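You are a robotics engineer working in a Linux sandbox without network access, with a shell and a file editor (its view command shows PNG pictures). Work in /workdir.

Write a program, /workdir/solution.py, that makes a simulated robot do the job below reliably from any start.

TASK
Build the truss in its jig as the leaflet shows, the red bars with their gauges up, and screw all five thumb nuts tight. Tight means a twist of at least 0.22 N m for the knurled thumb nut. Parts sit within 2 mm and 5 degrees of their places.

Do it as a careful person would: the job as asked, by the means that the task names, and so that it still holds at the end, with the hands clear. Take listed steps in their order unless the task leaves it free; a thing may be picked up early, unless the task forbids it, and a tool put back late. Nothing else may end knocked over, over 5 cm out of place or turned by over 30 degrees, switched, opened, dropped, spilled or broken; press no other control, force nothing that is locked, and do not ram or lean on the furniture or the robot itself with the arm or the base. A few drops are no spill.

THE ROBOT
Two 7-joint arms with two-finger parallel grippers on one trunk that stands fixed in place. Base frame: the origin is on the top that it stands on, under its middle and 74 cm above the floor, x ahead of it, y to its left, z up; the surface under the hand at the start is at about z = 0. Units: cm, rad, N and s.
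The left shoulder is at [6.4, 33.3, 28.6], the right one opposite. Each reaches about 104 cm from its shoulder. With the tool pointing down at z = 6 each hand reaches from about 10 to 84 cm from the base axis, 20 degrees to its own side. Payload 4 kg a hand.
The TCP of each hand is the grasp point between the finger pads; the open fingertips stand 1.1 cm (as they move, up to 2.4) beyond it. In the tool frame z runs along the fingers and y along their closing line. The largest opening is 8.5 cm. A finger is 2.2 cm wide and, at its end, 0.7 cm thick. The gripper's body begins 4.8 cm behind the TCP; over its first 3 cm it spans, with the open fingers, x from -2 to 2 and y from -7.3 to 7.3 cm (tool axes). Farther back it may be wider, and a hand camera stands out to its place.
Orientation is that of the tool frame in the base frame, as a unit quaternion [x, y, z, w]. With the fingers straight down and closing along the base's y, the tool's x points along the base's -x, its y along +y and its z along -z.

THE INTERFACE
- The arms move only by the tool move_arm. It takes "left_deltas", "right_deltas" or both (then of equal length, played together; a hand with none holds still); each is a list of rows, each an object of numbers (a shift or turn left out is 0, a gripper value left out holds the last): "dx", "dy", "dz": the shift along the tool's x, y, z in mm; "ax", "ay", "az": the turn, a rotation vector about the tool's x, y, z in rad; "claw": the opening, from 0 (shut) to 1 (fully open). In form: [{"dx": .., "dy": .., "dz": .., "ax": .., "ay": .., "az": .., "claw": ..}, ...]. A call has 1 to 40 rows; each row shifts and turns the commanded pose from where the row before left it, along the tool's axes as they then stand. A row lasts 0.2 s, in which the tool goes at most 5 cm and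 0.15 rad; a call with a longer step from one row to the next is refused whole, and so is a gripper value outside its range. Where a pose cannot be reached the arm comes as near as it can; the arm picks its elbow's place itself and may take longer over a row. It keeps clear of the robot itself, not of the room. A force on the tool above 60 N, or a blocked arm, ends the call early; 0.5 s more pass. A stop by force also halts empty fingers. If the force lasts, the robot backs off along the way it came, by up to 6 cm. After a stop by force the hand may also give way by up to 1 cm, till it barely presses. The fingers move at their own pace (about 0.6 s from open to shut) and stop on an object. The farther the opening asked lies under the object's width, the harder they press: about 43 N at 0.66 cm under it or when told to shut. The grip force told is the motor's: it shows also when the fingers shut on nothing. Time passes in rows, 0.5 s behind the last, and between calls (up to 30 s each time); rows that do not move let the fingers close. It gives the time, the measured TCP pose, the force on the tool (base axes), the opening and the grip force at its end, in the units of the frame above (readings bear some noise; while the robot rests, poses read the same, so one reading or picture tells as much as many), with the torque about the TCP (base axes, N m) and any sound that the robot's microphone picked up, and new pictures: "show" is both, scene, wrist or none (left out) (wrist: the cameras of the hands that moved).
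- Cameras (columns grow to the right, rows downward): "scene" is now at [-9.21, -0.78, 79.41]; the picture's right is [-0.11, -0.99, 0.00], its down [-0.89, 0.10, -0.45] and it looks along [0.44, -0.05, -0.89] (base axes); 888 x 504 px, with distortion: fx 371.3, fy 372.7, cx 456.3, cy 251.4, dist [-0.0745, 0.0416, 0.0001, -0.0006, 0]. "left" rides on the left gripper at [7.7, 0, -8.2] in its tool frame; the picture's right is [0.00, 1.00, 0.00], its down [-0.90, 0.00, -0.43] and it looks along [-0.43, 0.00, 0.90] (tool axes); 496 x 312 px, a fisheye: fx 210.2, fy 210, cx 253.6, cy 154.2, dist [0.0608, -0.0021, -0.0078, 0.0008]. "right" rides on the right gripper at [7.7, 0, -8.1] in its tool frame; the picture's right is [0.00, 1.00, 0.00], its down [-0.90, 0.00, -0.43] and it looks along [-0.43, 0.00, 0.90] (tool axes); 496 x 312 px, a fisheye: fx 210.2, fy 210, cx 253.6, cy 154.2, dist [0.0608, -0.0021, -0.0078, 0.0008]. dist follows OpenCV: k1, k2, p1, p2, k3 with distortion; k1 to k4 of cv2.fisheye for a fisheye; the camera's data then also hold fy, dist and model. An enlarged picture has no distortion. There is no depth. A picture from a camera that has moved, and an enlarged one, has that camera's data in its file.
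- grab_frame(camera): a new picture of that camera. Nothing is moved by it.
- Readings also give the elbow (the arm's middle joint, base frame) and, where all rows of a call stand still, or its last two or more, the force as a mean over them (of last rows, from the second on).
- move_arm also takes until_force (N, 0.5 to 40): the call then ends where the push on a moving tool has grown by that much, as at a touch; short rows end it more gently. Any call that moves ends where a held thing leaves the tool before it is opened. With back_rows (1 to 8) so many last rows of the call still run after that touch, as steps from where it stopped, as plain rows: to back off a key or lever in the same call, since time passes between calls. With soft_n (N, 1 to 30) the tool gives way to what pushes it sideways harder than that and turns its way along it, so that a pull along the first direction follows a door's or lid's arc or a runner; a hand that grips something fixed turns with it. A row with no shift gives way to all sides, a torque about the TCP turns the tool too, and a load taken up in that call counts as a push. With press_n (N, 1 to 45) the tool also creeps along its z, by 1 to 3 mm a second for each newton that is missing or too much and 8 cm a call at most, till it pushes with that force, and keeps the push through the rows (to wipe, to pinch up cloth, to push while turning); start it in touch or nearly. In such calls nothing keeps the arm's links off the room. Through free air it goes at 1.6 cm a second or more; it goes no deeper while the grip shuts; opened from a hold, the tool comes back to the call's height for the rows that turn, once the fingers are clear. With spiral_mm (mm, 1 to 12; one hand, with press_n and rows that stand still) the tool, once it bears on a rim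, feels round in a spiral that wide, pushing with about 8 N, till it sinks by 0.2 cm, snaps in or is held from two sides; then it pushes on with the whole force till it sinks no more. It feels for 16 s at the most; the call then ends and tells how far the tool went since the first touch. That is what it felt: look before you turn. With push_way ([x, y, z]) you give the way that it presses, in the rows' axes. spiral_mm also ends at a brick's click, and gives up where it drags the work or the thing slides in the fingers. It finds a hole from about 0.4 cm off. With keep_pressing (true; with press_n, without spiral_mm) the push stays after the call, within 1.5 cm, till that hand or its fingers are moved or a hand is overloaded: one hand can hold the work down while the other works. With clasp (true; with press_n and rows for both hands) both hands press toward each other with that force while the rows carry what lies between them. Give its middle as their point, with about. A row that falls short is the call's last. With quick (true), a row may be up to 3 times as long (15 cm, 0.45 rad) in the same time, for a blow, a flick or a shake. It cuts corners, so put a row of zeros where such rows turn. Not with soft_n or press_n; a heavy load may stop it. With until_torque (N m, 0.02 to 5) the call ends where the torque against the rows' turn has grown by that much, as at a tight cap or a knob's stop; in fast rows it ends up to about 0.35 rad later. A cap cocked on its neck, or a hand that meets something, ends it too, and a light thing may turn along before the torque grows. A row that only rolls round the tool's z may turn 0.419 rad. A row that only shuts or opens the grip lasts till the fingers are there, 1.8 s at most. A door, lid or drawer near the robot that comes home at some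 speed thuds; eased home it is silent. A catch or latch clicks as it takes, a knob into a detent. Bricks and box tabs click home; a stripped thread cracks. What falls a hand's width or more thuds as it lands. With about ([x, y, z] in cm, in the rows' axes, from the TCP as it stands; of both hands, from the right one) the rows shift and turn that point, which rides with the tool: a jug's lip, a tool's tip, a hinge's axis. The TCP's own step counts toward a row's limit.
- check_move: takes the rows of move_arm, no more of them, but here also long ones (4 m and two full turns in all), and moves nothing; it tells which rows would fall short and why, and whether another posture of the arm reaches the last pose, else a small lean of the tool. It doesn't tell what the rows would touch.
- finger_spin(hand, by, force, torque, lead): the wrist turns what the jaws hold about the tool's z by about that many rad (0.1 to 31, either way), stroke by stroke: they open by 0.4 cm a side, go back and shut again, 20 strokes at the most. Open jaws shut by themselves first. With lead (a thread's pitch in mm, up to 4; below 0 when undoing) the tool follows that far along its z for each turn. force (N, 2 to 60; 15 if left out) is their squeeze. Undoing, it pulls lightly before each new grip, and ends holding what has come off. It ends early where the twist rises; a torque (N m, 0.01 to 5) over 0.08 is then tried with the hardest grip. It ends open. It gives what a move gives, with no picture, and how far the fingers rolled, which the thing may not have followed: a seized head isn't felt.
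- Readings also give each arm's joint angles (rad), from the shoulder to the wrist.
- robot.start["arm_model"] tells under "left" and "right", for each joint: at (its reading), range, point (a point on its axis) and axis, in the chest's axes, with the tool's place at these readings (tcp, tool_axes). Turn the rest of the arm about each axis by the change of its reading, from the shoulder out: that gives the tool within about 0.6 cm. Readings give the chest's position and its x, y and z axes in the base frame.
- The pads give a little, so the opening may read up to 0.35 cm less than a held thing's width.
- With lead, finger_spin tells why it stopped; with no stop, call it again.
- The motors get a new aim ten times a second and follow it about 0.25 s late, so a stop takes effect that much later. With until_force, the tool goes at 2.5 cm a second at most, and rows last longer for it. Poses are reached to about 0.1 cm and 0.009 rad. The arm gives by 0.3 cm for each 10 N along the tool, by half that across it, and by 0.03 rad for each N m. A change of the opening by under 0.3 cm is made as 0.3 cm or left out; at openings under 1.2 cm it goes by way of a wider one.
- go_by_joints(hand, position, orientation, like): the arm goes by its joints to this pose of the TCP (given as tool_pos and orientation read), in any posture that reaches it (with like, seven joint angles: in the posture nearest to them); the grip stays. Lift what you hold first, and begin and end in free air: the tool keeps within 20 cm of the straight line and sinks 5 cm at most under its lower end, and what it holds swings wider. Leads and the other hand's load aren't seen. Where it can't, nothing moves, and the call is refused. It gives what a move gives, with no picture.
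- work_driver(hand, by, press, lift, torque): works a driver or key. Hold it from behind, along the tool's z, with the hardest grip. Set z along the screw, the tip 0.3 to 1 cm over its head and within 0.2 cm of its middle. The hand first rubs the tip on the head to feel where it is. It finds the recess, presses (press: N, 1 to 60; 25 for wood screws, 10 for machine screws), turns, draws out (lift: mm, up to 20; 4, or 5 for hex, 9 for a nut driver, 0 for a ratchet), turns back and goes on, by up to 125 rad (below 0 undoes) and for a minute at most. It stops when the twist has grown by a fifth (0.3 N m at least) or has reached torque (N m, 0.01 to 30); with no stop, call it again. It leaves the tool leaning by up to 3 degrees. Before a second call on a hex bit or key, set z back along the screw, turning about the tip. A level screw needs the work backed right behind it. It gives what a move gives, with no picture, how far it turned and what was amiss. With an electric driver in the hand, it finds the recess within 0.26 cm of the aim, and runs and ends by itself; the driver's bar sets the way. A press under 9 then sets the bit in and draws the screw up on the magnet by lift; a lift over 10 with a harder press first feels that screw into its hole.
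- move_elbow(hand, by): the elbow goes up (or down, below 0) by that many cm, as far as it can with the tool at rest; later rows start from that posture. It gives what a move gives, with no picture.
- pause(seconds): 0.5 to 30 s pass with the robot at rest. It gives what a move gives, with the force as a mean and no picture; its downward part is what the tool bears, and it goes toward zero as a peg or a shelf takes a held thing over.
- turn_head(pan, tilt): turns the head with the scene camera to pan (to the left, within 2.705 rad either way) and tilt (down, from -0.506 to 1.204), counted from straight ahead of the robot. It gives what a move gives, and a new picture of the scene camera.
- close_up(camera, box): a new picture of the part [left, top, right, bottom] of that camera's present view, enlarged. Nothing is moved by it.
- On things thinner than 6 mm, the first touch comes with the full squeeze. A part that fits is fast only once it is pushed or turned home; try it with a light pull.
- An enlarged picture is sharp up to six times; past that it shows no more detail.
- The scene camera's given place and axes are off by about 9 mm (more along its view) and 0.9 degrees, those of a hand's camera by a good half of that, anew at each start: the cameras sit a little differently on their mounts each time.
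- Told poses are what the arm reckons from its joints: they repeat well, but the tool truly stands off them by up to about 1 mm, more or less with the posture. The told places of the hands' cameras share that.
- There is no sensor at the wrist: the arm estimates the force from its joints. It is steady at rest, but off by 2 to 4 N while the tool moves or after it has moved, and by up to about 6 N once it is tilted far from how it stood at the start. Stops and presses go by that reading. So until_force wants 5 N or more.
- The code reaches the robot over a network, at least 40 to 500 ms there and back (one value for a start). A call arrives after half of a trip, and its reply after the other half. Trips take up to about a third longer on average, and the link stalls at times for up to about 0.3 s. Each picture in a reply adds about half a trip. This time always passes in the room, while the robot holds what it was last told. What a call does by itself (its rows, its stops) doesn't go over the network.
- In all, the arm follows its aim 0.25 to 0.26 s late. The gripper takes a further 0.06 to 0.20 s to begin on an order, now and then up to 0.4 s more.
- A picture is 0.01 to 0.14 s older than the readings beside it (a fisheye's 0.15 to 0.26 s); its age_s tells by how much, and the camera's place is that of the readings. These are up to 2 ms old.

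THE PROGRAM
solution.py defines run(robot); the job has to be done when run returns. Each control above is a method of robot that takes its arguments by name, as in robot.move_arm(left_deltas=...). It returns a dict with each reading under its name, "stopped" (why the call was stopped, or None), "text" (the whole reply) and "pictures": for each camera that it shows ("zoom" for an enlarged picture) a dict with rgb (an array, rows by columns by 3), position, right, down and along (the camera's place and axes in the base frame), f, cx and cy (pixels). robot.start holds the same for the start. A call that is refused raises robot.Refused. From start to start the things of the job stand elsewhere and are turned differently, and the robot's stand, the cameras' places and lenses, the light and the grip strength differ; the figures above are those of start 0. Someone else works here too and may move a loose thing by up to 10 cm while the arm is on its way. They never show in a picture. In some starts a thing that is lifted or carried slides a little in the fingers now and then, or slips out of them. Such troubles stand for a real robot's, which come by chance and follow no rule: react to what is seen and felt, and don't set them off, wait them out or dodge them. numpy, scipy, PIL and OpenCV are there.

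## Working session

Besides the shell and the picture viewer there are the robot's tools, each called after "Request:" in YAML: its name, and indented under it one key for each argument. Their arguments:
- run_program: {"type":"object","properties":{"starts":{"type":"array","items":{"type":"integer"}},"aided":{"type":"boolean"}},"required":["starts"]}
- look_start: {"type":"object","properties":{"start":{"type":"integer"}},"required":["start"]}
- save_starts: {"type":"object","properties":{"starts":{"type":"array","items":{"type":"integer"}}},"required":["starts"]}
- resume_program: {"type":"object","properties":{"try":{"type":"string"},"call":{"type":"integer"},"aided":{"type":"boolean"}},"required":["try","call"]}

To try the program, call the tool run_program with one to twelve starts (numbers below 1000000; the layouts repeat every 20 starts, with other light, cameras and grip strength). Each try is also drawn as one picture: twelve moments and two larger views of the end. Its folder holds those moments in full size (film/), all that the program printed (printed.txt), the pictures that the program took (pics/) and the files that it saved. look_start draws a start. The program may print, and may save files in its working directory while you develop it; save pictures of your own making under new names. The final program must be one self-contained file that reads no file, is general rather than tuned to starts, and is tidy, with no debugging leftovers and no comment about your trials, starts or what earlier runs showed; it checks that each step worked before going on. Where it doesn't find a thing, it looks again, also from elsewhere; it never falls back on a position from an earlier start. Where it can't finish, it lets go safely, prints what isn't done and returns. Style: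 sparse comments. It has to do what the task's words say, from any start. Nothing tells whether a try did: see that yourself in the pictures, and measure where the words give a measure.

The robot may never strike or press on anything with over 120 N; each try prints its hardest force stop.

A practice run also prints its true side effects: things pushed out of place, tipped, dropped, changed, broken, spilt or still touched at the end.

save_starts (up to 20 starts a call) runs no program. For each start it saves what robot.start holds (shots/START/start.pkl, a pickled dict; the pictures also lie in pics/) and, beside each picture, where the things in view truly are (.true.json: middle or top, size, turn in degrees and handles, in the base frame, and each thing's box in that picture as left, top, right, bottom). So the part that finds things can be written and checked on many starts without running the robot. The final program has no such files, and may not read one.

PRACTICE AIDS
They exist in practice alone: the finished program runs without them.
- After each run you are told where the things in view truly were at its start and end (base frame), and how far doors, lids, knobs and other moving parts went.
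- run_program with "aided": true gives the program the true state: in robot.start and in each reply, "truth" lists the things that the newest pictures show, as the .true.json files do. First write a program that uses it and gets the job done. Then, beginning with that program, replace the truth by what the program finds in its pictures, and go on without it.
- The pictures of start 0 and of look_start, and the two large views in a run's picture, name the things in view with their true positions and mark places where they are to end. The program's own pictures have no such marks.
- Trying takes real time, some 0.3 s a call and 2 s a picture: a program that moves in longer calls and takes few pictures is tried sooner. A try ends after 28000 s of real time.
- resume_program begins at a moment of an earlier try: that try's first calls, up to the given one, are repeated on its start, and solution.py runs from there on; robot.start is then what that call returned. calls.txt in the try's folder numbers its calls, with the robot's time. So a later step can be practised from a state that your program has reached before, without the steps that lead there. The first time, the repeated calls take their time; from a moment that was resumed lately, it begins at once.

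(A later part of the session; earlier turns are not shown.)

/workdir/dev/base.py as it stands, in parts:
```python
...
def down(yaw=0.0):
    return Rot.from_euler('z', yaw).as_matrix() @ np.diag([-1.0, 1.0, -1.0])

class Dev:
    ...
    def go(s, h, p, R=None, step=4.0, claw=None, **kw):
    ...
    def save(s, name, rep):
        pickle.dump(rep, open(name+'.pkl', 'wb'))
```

Request:
run_program:
  starts: [19]
  aided: true

```text
start 19: the program ran to its end; ended at 7 s after 14 calls; force stops 0; side effects: none; picture: runs/002_start19/film.png
truly, at the start (base frame, cm): truss jig middle [31.0, 8.5, 1.3], turned -90.0 degrees; gusset plate middle [38.5, 42.7, 2.2], turned -90.0 degrees; gusset plate middle [38.5, 34.3, 2.2], turned -90.0 degrees; gusset plate middle [31.8, 39.2, 2.2], turned -175.0 degrees; gusset plate middle [30.2, 32.2, 2.2], turned -117.0 degrees; gusset plate middle [18.6, 48.0, 1.9], turned 177.0 degrees; chord bar middle [37.5, -14.3, 2.1], turned 0.0 degrees; chord bar middle [37.5, -24.5, 2.1], turned 0.0 degrees; chord bar middle [37.5, -31.3, 2.1], turned 0.0 degrees; plain bar middle [37.5, -21.1, 2.1], turned 0.0 degrees; plain bar middle [37.5, -34.7, 2.1], turned 0.0 degrees; gauged bar middle [37.5, -17.7, 2.1], turned 0.0 degrees; gauged bar middle [37.5, -27.9, 2.1], turned 0.0 degrees; load hanger middle [21.7, 34.3, 1.9], turned -90.0 degrees; knurled thumb nut middle [26.5, -16.0, 1.6], turned -90.0 degrees; knurled thumb nut middle [27.6, -22.2, 1.6], turned 95.0 degrees
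truly, at the end (base frame, cm): truss jig middle [31.0, 8.5, 1.3], turned -90.0 degrees; gusset plate middle [38.5, 42.7, 2.2], turned -90.0 degrees; gusset plate middle [38.5, 34.3, 2.2], turned -90.0 degrees; gusset plate middle [31.8, 39.2, 2.2], turned -175.0 degrees; gusset plate middle [30.2, 32.2, 2.2], turned -117.0 degrees; gusset plate middle [18.6, 48.0, 1.9], turned 177.0 degrees; chord bar middle [37.5, -14.3, 2.1], turned 0.0 degrees; chord bar middle [37.5, -24.5, 2.1], turned 0.0 degrees; chord bar middle [37.5, -31.3, 2.1], turned 0.0 degrees; plain bar middle [37.5, -21.1, 2.1], turned 0.0 degrees; plain bar middle [37.5, -34.7, 2.1], turned 0.0 degrees; gauged bar middle [37.5, -17.7, 2.1], turned 0.0 degrees; gauged bar middle [37.5, -27.9, 2.1], turned 0.0 degrees; load hanger middle [21.7, 34.3, 1.9], turned -90.0 degrees; knurled thumb nut middle [26.5, -16.0, 1.6], turned -90.0 degrees; knurled thumb nut middle [27.6, -22.2, 1.6], turned 95.0 degrees
[0.06, -0.12, 0.17]
left_finger_gap: 8.51
left_gripper_force: 0.1
left_joint angles: [-0.508, 0.241, -0.476, 2.166, 0.155, 0.766, 3.072]
left_elbow: [14.19, 38.3, 69.49]
right_tool_pos: [36.67, -27.74, 33.57]
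right_orientation: [0.001, 1.0, 0.001, 0.0]
right_force: [0.0, -0.1, -0.2]
right_wrist_torque: [-0.08, 0.04, 0.01]
right_finger_gap: 8.51
right_gripper_force: 0.1
right_joint angles: [2.011, -0.524, 1.257, 1.787, 0.494, 1.534, 2.323]
right_elbow: [15.61, -51.09, 65.31]
left joints allow a turn about the tool's z of: [1.396, -6.283]
chest position: [-0.0, -0.02, 28.6]
chest axes: [[1.0, 0.0001, 0.0], [-0.0001, 1.0, 0.0], [0.0, 0.0, 1.0]]
head pan, tilt: [0.089, 1.152]
go right [ 36 -25  16] err [-0.04 -0.08  0.06] [-0.002  0.002 -0.002] None [-1.0, -0.2, -0.6] [2.356, -0.614, 1.702, 2.182, 0.74, 1.014, 2.065] 3.9
clock: 5.1
left_tool_pos: [36.0, 36.02, 15.97]
left_orientation: [0.0, 1.0, 0.0, 0.0]
left_force: [0.7, 1.4, -0.3]
left_wrist_torque: [-0.06, -0.09, 0.15]
left_finger_gap: 8.51
left_gripper_force: 0.1
left_joint angles: [-0.506, 0.241, -0.476, 2.168, 0.159, 0.766, 3.07]
left_elbow: [14.19, 38.31, 69.5]
right_tool_pos: [35.99, -25.07, 16.01]
right_orientation: [0.001, 1.0, 0.0, 0.0]
right_force: [-1.2, -0.1, -0.5]
right_wrist_torque: [0.13, -0.15, -0.1]
right_finger_gap: 8.51
right_gripper_force: 0.0
right_joint angles: [2.354, -0.616, 1.702, 2.183, 0.742, 1.011, 2.063]
right_elbow: [23.71, -48.99, 63.31]
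chest position: [-0.0, -0.02, 28.6]
chest axes: [[1.0, 0.0, 0.0], [0.0, 1.0, 0.0], [0.0, 0.0, 1.0]]
head pan, tilt: [0.099, 0.901]
2.79 times; it has an f, cx and cy of its own {'position': array([-7.69,  0.83, 80.99]), 'right': array([ 0.0994, -0.9951,  0.    ]), 'down': array([-0.7792, -0.0778, -0.6219]), 'along': array([ 0.6188,  0.0618, -0.7831]), 'f': 1214.0, 'cx': 461.5, 'cy': 340.8, 'age_s': 0.044, 'rgb': (505, 888, 3)}
taken
1.99 times; it has an f, cx and cy of its own {'position': array([28.31, 35.98, 24.16]), 'right': array([-2.e-04,  1.e+00,  7.e-04]), 'down': array([ 0.9023, -0.    ,  0.4311]), 'along': array([ 4.311e-01,  7.000e-04, -9.023e-01]), 'f': 417.8, 'cx': 258.2, 'cy': 411.0, 'age_s': 0.223, 'rgb': (496, 496, 3)}
taken
1.99 times; it has an f, cx and cy of its own {'position': array([ 28.34, -24.98,  24.24]), 'right': array([9.e-04, 1.e+00, 1.e-03]), 'down': array([ 0.9023, -0.0013,  0.4312]), 'along': array([ 4.312e-01,  5.000e-04, -9.023e-01]), 'f': 417.8, 'cx': 258.2, 'cy': 411.0, 'age_s': 0.162, 'rgb': (496, 496, 3)}
```

```bash
cd /workdir && ls -R runs/002_start19 && head -c 1500 runs/002_start19/printed.txt; cat runs/002_start19/calls.txt | cut -c1-200
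```

```text
runs/002_start19:
calls.txt
film
film.png
left0.pkl
left1.pkl
pics
printed.txt
right0.pkl
right1.pkl
scene.pkl
solution.py
z0.pkl

runs/002_start19/film:
00_0s.png
01_0s.png
02_0s.png
03_5s.png
04_5s.png
05_5s.png
06_5s.png
07_5s.png
08_5s.png
09_7s.png
10_7s.png
11_7s.png

runs/002_start19/pics:
000_left.json
000_left.png
000_right.json
000_right.png
000_scene.json
000_scene.png
003_scene.json
003_scene.png
004_zoom.json
004_zoom.png
005_zoom.json
005_zoom.png
006_zoom.json
006_zoom.png
007_zoom.json
007_zoom.png
008_zoom.json
008_zoom.png
009_zoom.json
009_zoom.png
010_zoom.json
010_zoom.png
011_left.json
011_left.png
012_zoom.json
012_zoom.png
013_right.json
013_right.png
014_zoom.json
014_zoom.png
/workdir/runs/002_start19 ['Refused', 'start']
go left [36 36 16] err [ 0.    0.01 -0.02] [-0.002  0.     0.   ] None [0.5, 0.4, -0.8] [-0.508, 0.241, -0.476, 2.166, 0.155, 0.766, 3.072] 2.3
clock: 2.3
left_tool_pos: [36.0, 36.01, 15.98]
left_orientation: [0.0, 1.0, -0.001, 0.0]
left_force: [0.5, 0.4, -0.8]
left_wrist_torque: [0.06, -0.12, 0.17]
left_finger_gap: 8.51
left_gripper_force: 0.1
left_joint angles: [-0.508, 0.241, -0.476, 2.166, 0.155, 0.766, 3.072]
left_elbow: [14.19, 38.3, 69.49]
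right_tool_pos: [36.67, -27.74, 33.57]
right_orientation: [0.001, 1.0, 0.001, 0.0]
right_force: [0.0, -0.1, -0.2]
right_wrist_torque: [-0.08, 0.04, 0.01]
right_finger_gap: 8.51
right_gripper_force: 0.1
right_joint angles: [2.011, -0.524, 1.257, 1.787, 0.494, 1.534, 2.323]
right_elbow: [15.61, -51.09, 65.31]
left joints allow a turn about the tool's z of: [1.396, -6.283]
chest position: [-0.0, -0.02, 28.6]
chest axes: [[1.0, 0.0001, 0.0], [-0.0001, 1.0, 0.0], [0.0, 0.0, 1.0]]
head pan, tilt: [0.089, 1.152]
go right [ 36 -25  16] err [-0.04 -0.08  0.06] [-0.002  0.002 -0.002] None [-1.0, -0.2, -0.6] [2.356, -0.614, 1.702, 2.182, 0.74, 1.014, 2.065] 3.9
clock: 5.1
left_tool_pos: [36.0, 36.02, 15.97]
left_orientation: [0.0, 1.0, 0.0, 0.0]
left_force: [0.7, 1.4, -0.3]
left_wrist_torque: [-0.06, -0.09, 0.15]
left_finger_gap: 8.51
left_gripper_force: 0.1
left_joint angles: [-0.506, 0.241, -0.476, 2.168, 0.159, 0.766, 3.07]
left_elbow: [14.19, 38.31, 69.5]
right_tool_pos: [35.99, -25.07, 16.01]
1 2.3 s move_arm
2 3.9 s move_arm
3 5.1 s turn_head
4 5.2 s close_up
5 5.4 s close_up
6 5.5 s close_up
7 5.6 s close_up
8 5.7 s close_up
9 5.9 s close_up
10 6.0 s close_up
11 6.1 s grab_frame
12 6.2 s close_up
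13 6.3 s grab_frame
14 6.4 s close_up
```

View /workdir/runs/002_start19/pics/004_zoom.png

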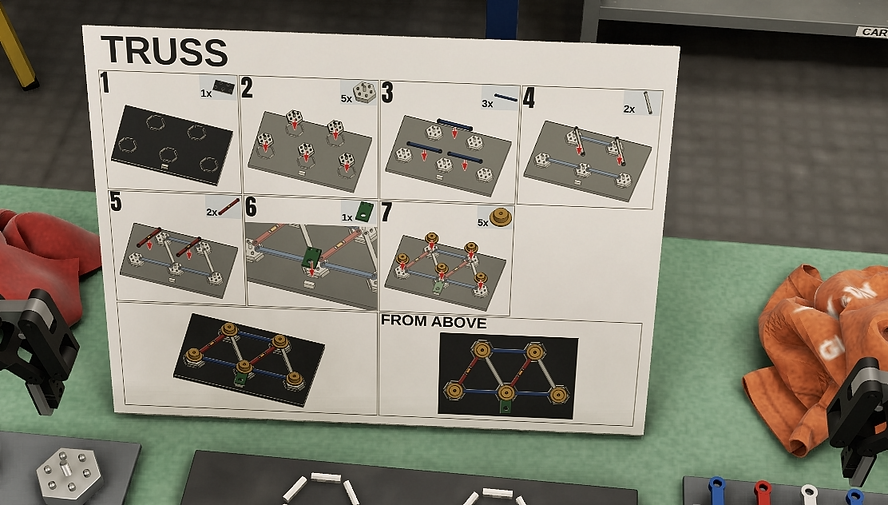

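```bash
cd /workdir && cat > mont.py <<'E'
import sys
from PIL import Image
out, cols, scale = sys.argv[1], int(sys.argv[2]), float(sys.argv[3])
ims=[Image.open(f).convert('RGB') for f in sys.argv[4:]]
ims=[i.resize((int(i.width*scale),int(i.height*scale)),Image.LANCZOS) for i in ims]
w=max(i.width for i in ims);h=max(i.height for i in ims)
rows=(len(ims)+cols-1)//cols
W=Image.new('RGB',(w*cols,h*rows))
for k,i in enumerate(ims): W.paste(i,((k%cols)*w,(k//cols)*h))
W.save(out)
E
python3 mont.py v/a.png 2 1 runs/002_start19/pics/00[5-9]_zoom.png runs/002_start19/pics/010_zoom.png; python3 mont.py v/b.png 2 1.3 runs/002_start19/pics/01[24]_zoom.png
```

```text
(no output)
```

View /workdir/v/a.png

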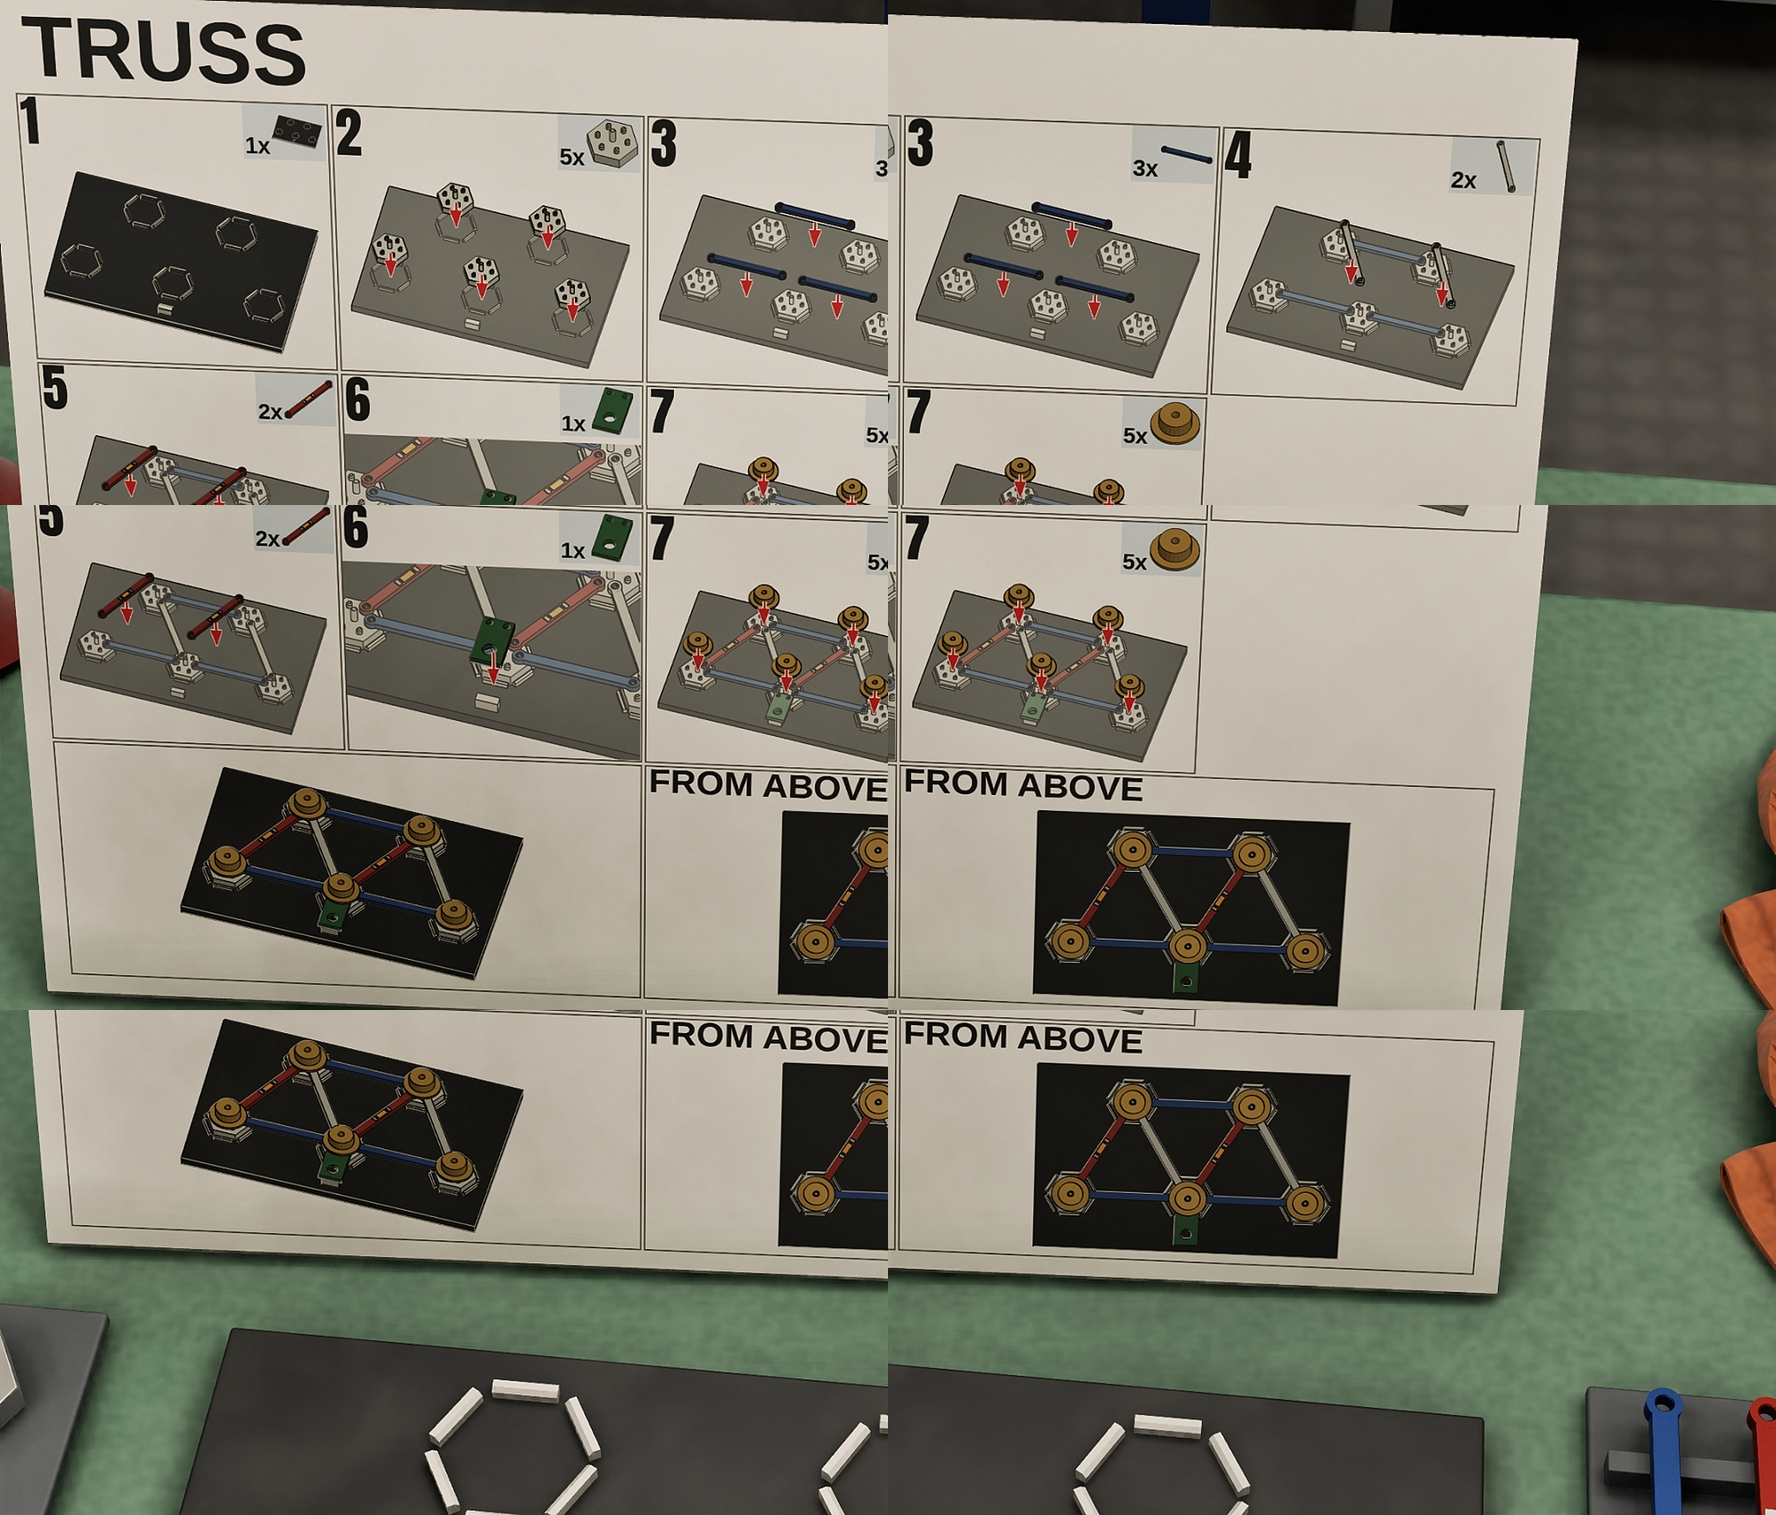

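View /workdir/v/b.png

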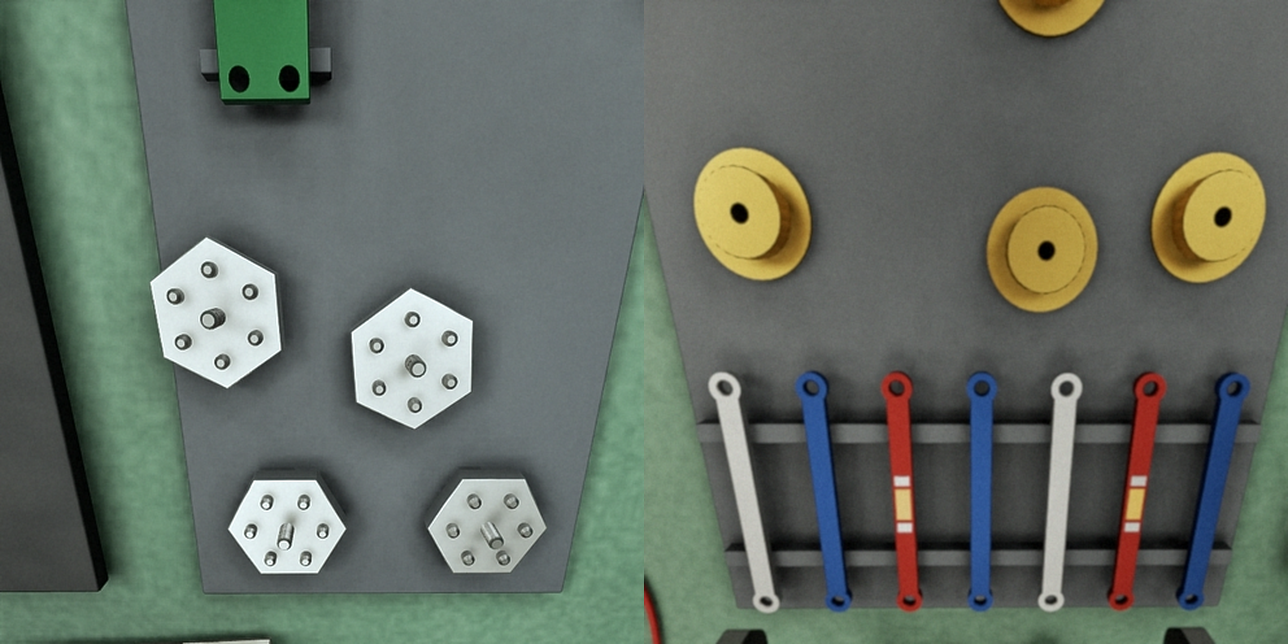

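```bash
cd /workdir && cat >> dev/base.py <<'E'

CAMP = np.array([7.7, 0, -8.2]); CAMA = np.array([-0.431, 0, 0.9023])
def view_pose(target, az, elev, dist):
    # camera stands at azimuth az from the target, looks at it with angle elev from the vertical
    R = down(az - np.pi) @ Rot.from_euler('y', -(elev - np.arcsin(0.431))).as_matrix()
    cam = np.array(target, float) - R @ CAMA * dist
    return cam - R @ CAMP, R
def zbox(zoom, cx=253.6, cy=154.2):
    w = 248/zoom
    return [int(cx-w), int(cy-w), int(cx+w), int(cy+w)]
E
cat dev/base.py > solution.py && cat >> solution.py <<'E'

def run(robot):
    d = Dev(robot)
    D = np.radians
    def shot(h, name, t, az, el, dist, zoom):
        p, R = view_pose(t, D(az), D(el), dist)
        d.go(h, p, R)
        d.last = robot.pause(seconds=0.5)
        r = robot.close_up(camera=h, box=zbox(zoom))
        r['state'] = d.last
        d.save(name, r)
    d.go('left', [40, 30, 20], down(D(-80)))
    for i, (az, el, dist) in enumerate([(90, 0, 17), (90, 25, 17), (0, 25, 17), (-90, 25, 17), (-90, 55, 19), (-90, 72, 22)]):
        shot('left', f'plate{i}', [38.5, 42.7, 2.2], az, el, dist, 5.5)
    d.go('left', [30, 30, 16], down(D(-180)))
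    for i, (az, el, dist) in enumerate([(0, 0, 17), (0, 25, 17), (90, 25, 17), (-90, 25, 17), (-90, 55, 19), (-90, 72, 22)]):
        if i == 3: d.go('left', [23, 34, 10], down(D(-180)))
        shot('left', f'hang{i}', [21.7, 34.3, 1.9], az, el, dist, 5.5)
    d.go('left', [30, 10, 16], down(D(-180)))
    for i, (az, el, dist) in enumerate([(0, 0, 18), (0, 25, 18), (-90, 25, 18), (0, 25, 40), (90, 25, 18), (90, 55, 20), (90, 72, 23)]):
        shot('left', f'nest{i}', [25.5, 8.5, 1.6] if i != 3 else [31, 8.5, 1.6], az, el, dist, 4 if i != 3 else 1.8)
    d.go('left', [35, 40, 20], down(D(-120)))
    d.go('right', [36, -25, 20], down(D(-90)))
    for i, (az, el, dist) in enumerate([(90, 0, 17), (90, 25, 17), (0, 25, 17), (-90, 25, 17), (-90, 55, 19), (-100, 72, 22)]):
        shot('right', f'nut{i}', [26.5, -16, 1.6], az, el, dist, 6)
    d.go('right', [36, -25, 20], down(D(90)))
    for i, (az, el, dist) in enumerate([(-90, 0, 17), (-90, 25, 17), (-90, 55, 19), (0, 25, 17), (90, 25, 17)]):
        shot('right', f'bar{i}', [37.5, -17.7, 2.2], az, el, dist, 3)
E
```

```text
(no output)
```

Request:
run_program:
  starts: [19]
  aided: true

```text
start 19: the program ran to its end; ended at 111 s after 97 calls; force stops 0; side effects: none; picture: runs/003_start19/film.png
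truly, at the start (base frame, cm): truss jig middle [31.0, 8.5, 1.3], turned -90.0 degrees; gusset plate middle [38.5, 42.7, 2.2], turned -90.0 degrees; gusset plate middle [38.5, 34.3, 2.2], turned -90.0 degrees; gusset plate middle [31.8, 39.2, 2.2], turned -175.0 degrees; gusset plate middle [30.2, 32.2, 2.2], turned -117.0 degrees; gusset plate middle [18.6, 48.0, 1.9], turned 177.0 degrees; chord bar middle [37.5, -14.3, 2.1], turned 0.0 degrees; chord bar middle [37.5, -24.5, 2.1], turned 0.0 degrees; chord bar middle [37.5, -31.3, 2.1], turned 0.0 degrees; plain bar middle [37.5, -21.1, 2.1], turned 0.0 degrees; plain bar middle [37.5, -34.7, 2.1], turned 0.0 degrees; gauged bar middle [37.5, -17.7, 2.1], turned 0.0 degrees; gauged bar middle [37.5, -27.9, 2.1], turned 0.0 degrees; load hanger middle [21.7, 34.3, 1.9], turned -90.0 degrees; knurled thumb nut middle [26.5, -16.0, 1.6], turned -90.0 degrees; knurled thumb nut middle [27.6, -22.2, 1.6], turned 95.0 degrees
truly, at the end (base frame, cm): truss jig middle [31.0, 8.5, 1.3], turned -90.0 degrees; gusset plate middle [38.5, 42.7, 2.2], turned -90.0 degrees; gusset plate middle [38.5, 34.3, 2.2], turned -90.0 degrees; gusset plate middle [31.8, 39.2, 2.2], turned -175.0 degrees; gusset plate middle [30.2, 32.2, 2.2], turned -117.0 degrees; gusset plate middle [18.6, 48.0, 1.9], turned 177.0 degrees; chord bar middle [37.5, -14.3, 2.1], turned 0.0 degrees; chord bar middle [37.5, -24.5, 2.1], turned 0.0 degrees; chord bar middle [37.5, -31.3, 2.1], turned 0.0 degrees; plain bar middle [37.5, -21.1, 2.1], turned 0.0 degrees; plain bar middle [37.5, -34.7, 2.1], turned 0.0 degrees; gauged bar middle [37.5, -17.7, 2.1], turned 0.0 degrees; gauged bar middle [37.5, -27.9, 2.1], turned 0.0 degrees; load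 hanger middle [21.7, 34.3, 1.9], turned -90.0 degrees; knurled thumb nut middle [26.5, -16.0, 1.6], turned -90.0 degrees; knurled thumb nut middle [27.6, -22.2, 1.6], turned 95.0 degrees
1] None [0.4, -1.1, -2.2] [-0.218, 0.447, -0.848, 2.529, 0.187, 0.105, -2.304] 64.5
go left [25.5  19.13  8.64] err [ 0.03  -6.555  1.089] [ 4.426e-01 -2.000e-04  3.200e-03] None [0.7, -1.1, -2.1] [-0.218, 0.449, -0.85, 2.529, 0.187, 0.106, -2.304] 66.5
go left [35 40 20] err [ 0.07  0.   -0.08] [-0.0055  0.0015 -0.0017] None [0.9, -1.4, 0.1] [-1.253, 0.377, -1.278, 2.086, 0.426, 0.988, -1.295] 69.8
go right [ 36 -25  20] err [ 0.04 -0.02 -0.07] [ 0.0014  0.0014 -0.    ] None [-0.1, 0.3, -1.3] [2.405, -0.269, 2.016, 2.108, 0.298, 0.939, 1.018] 73.0
go right [ 26.5  -19.41   7.88] err [ 2.05  -1.336  2.629] [-0.1002 -0.0038 -0.0023] None [0.4, 0.7, -1.7] [2.32, -0.483, 2.058, 2.532, 0.284, 0.307, 1.107] 74.4
go right [ 26.5  -16.44   8.74] err [-0.04   0.089  0.065] [-0.0022 -0.0014  0.0028] None [0.0, -0.4, -1.9] [3.054, -0.463, 2.25, 2.421, 0.74, 0.534, 0.159] 77.3
go right [ 26.06 -16.     8.74] err [ 0.049  0.02  -0.055] [ 0.004   0.0033 -0.002 ] None [0.5, -0.4, -1.7] [3.058, -0.483, 2.206, 2.426, 0.799, 0.553, -1.51] 81.7
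go right [ 26.5  -15.56   8.74] err [ 0.05  -0.109  0.025] [ 0.0008  0.0028 -0.0028] None [-1.1, 0.0, -1.6] [3.063, -0.501, 2.199, 2.396, 0.782, 0.59, -3.065] 86.3
go right [ 26.5  -20.83   9.15] err [ 0.08   3.306 -0.276] [-0.3274  0.0042 -0.0048] None [0.1, 1.4, -2.3] [2.876, -0.384, 2.37, 2.525, 0.365, 0.269, -2.382] 89.4
go right [ 24.82 -25.53   8.33] err [1.73  8.007 0.538] [-0.622   0.0594  0.1647] None [0.0, 1.4, -2.3] [2.876, -0.384, 2.37, 2.525, 0.367, 0.269, -2.384] 91.3
go right [ 36 -25  20] err [-0.08 -0.08 -0.01] [ 0.0085 -0.0028  0.0028] None [1.0, 2.0, -2.6] [2.463, -0.218, 2.128, 2.114, 0.225, 0.918, -2.028] 94.2
go right [ 37.5  -14.29   8.48] err [-0.39  -3.184  3.369] [0.1302 0.0034 0.0021] None [-0.3, -0.3, -0.8] [3.061, -0.784, 2.033, 1.981, 0.904, 1.279, -3.06] 96.0
go right [ 37.5  -17.26   9.34] err [ 0.01   0.041 -0.015] [ 0.0022 -0.0042  0.    ] None [0.0, 0.3, -2.3] [2.768, -0.799, 1.925, 2.147, 0.988, 0.948, -3.005] 98.3
go right [ 37.5  -22.53   9.75] err [ 0.01  -0.004  0.074] [-0.0024 -0.     -0.    ] None [1.0, 0.4, -1.9] [2.101, -1.065, 1.73, 2.285, 0.932, 0.691, -2.496] 101.1
go right [ 37.06 -17.7    9.34] err [ 0.019 -0.03   0.025] [0.008  0.0033 0.004 ] None [-0.3, -2.6, -0.7] [2.686, -1.049, 1.635, 2.175, 1.166, 1.227, -1.63] 105.6
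go right [ 37.5  -18.14   9.34] err [-0.09   0.029  0.005] [-0.0008 -0.0028 -0.0028] None [0.2, 0.0, -2.0] [2.695, -1.274, 1.433, 2.168, 1.255, 1.506, -0.162] 109.9
```

```bash
cd /workdir; head -22 runs/003_start19/printed.txt | cut -c1-170; python3 mont.py v/a.png 4 0.9 $(ls runs/003_start19/pics/*_zoom.png | head -12);  python3 mont.py v/b.png 5 0.75 $(ls runs/003_start19/pics/*_zoom.png | tail -18)
```

```text
go left [40 30 20] err [ 0.03  0.02 -0.02] [-0.0026 -0.0031  0.0053] None [0.6, 0.5, -0.1] [-0.653, 1.34, -2.112, 1.976, 1.119, 1.948, 3.056] 3.2
go left [38.5  39.29  8.48] err [ 0.5   -4.766  5.729] [-0.2199 -0.027   0.0869] None [0.7, -0.1, 1.1] [-0.609, 1.41, -1.97, 2.096, 1.22, 2.051, 3.056] 4.3
go left [38.5  42.26  9.34] err [ 0.47  -7.561  4.645] [ 0.2161 -0.0075  0.0907] None [0.1, 0.6, 0.7] [-0.614, 1.415, -1.967, 2.101, 1.225, 2.051, 3.06] 6.3
go left [38.06 42.7   9.34] err [ 0.849 -8.01   4.665] [ 0.1658 -0.1778  1.6547] None [-0.4, 0.0, 0.7] [-0.614, 1.414, -1.969, 2.103, 1.222, 2.049, 3.056] 8.2
go left [38.5  43.14  9.34] err [-0.05  -0.069 -0.025] [-0.0006  0.0042 -0.0057] None [1.4, -0.1, 0.4] [-1.152, 1.019, -1.449, 2.124, 1.127, 1.192, 0.724] 14.8
go left [38.5  37.87  9.75] err [ 0.04   0.066 -0.066] [ 0.0003 -0.0035  0.002 ] None [1.0, 0.1, 1.2] [-0.436, 0.883, -1.14, 2.162, 1.196, 1.408, 0.124] 17.6
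go left [38.5  33.03  8.93] err [-0.03  -0.066  0.068] [ 0.0017 -0.0071 -0.0015] None [0.6, 1.2, 3.5] [0.005, 1.012, -0.935, 2.021, 1.126, 1.627, -0.093] 19.9
go left [30 30 16] err [ 0.07 -0.02  0.05] [0.002 0.006 0.002] None [1.1, 0.5, -1.2] [-0.997, 0.377, -1.382, 2.302, 0.506, 0.84, -0.733] 24.6
go left [18.29 34.3   8.18] err [ 8.494 -3.07   5.689] [-0.0004  0.3235  0.002 ] None [0.4, 0.0, 0.1] [-1.265, 0.307, -1.588, 2.532, 0.649, 0.592, -0.848] 25.6
go left [21.26 34.3   9.04] err [ 5.369 -2.92   4.635] [-0.002  -0.1028  0.002 ] None [0.6, -1.4, 0.5] [-1.253, 0.316, -1.569, 2.532, 0.651, 0.595, -0.843] 27.5
go left [21.7  33.86  9.04] err [ 4.7   -2.361  4.515] [ 0.0713 -0.066  -1.4496] None [-0.1, -0.9, -0.4] [-1.208, 0.328, -1.545, 2.529, 0.668, 0.62, -0.997] 29.7
go left [23 34 10] err [ 3.2  -2.33  3.32] [ 0.004 -0.088  0.11 ] None [1.6, -0.8, -1.3] [-1.199, 0.363, -1.552, 2.532, 0.709, 0.641, -1.033] 31.6
go left [21.7  34.74  9.04] err [ 4.31  -2.819  4.075] [-0.0538 -0.0508  1.5501] None [0.8, 0.3, -0.4] [-1.204, 0.393, -1.546, 2.531, 0.723, 0.654, -0.901] 32.6
go left [21.7  29.47  9.45] err [ 0.01  -0.034 -0.016] [0.0075 0.001  0.0017] None [1.4, 0.6, 2.4] [0.068, 0.827, -1.21, 2.457, 0.915, 1.248, -0.506] 36.9
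go left [21.7  24.63  8.63] err [0.01  0.034 0.008] [-0.0014  0.0035 -0.0046] None [1.0, 1.4, 1.1] [0.435, 1.033, -1.005, 2.18, 0.808, 1.482, -0.557] 39.3
go left [30 10 16] err [ 0.07 -0.03 -0.02] [ 0.004 -0.006  0.008] None [0.3, 0.7, 0.4] [0.01, 0.454, -1.007, 2.068, 0.508, 0.885, -1.316] 43.8
go left [22.09  8.5   8.88] err [-0.056  0.06   0.059] [-0.0039  0.0022 -0.0009] None [2.6, -0.2, -0.5] [1.265, 0.419, -0.239, 2.475, 1.234, 0.574, -2.644] 45.9
go left [25.48  8.5   9.64] err [ 0.047  0.04  -0.052] [ 0.004  -0.0027 -0.004 ] None [0.3, 0.8, 0.8] [0.311, 0.51, -0.791, 2.222, 0.641, 0.644, -1.566] 48.8
go left [25.5   8.52  9.64] err [-0.01  -0.007  0.138] [-0.0035 -0.0014  0.    ] None [0.5, 0.7, 0.4] [0.063, 0.737, -1.222, 2.22, 0.956, 0.876, -0.333] 53.2
go left [40.28  8.5  29.58] err [ 0.089 -0.01  -0.059] [-0.006   0.0033  0.002 ] None [0.5, 0.9, 0.2] [-0.058, 0.457, -1.019, 1.539, 0.396, 1.36, -1.0] 57.5
go left [25.5   8.48  9.64] err [-0.02   0.057 -0.042] [ 0.0049  0.0028 -0.0028] None [1.5, 0.7, -0.7] [0.529, 0.435, -0.48, 2.213, 0.37, 0.585, -2.855] 61.9
go left [25.5  14.14  9.72] err [ 0.02  -1.545  0.01 ] [ 0.1459 -0.0006  0.0031] None [0.4, -1.1, -2.2] [-0.218, 0.447, -0.848, 2.529, 0.187, 0.105, -2.304] 64.5
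```

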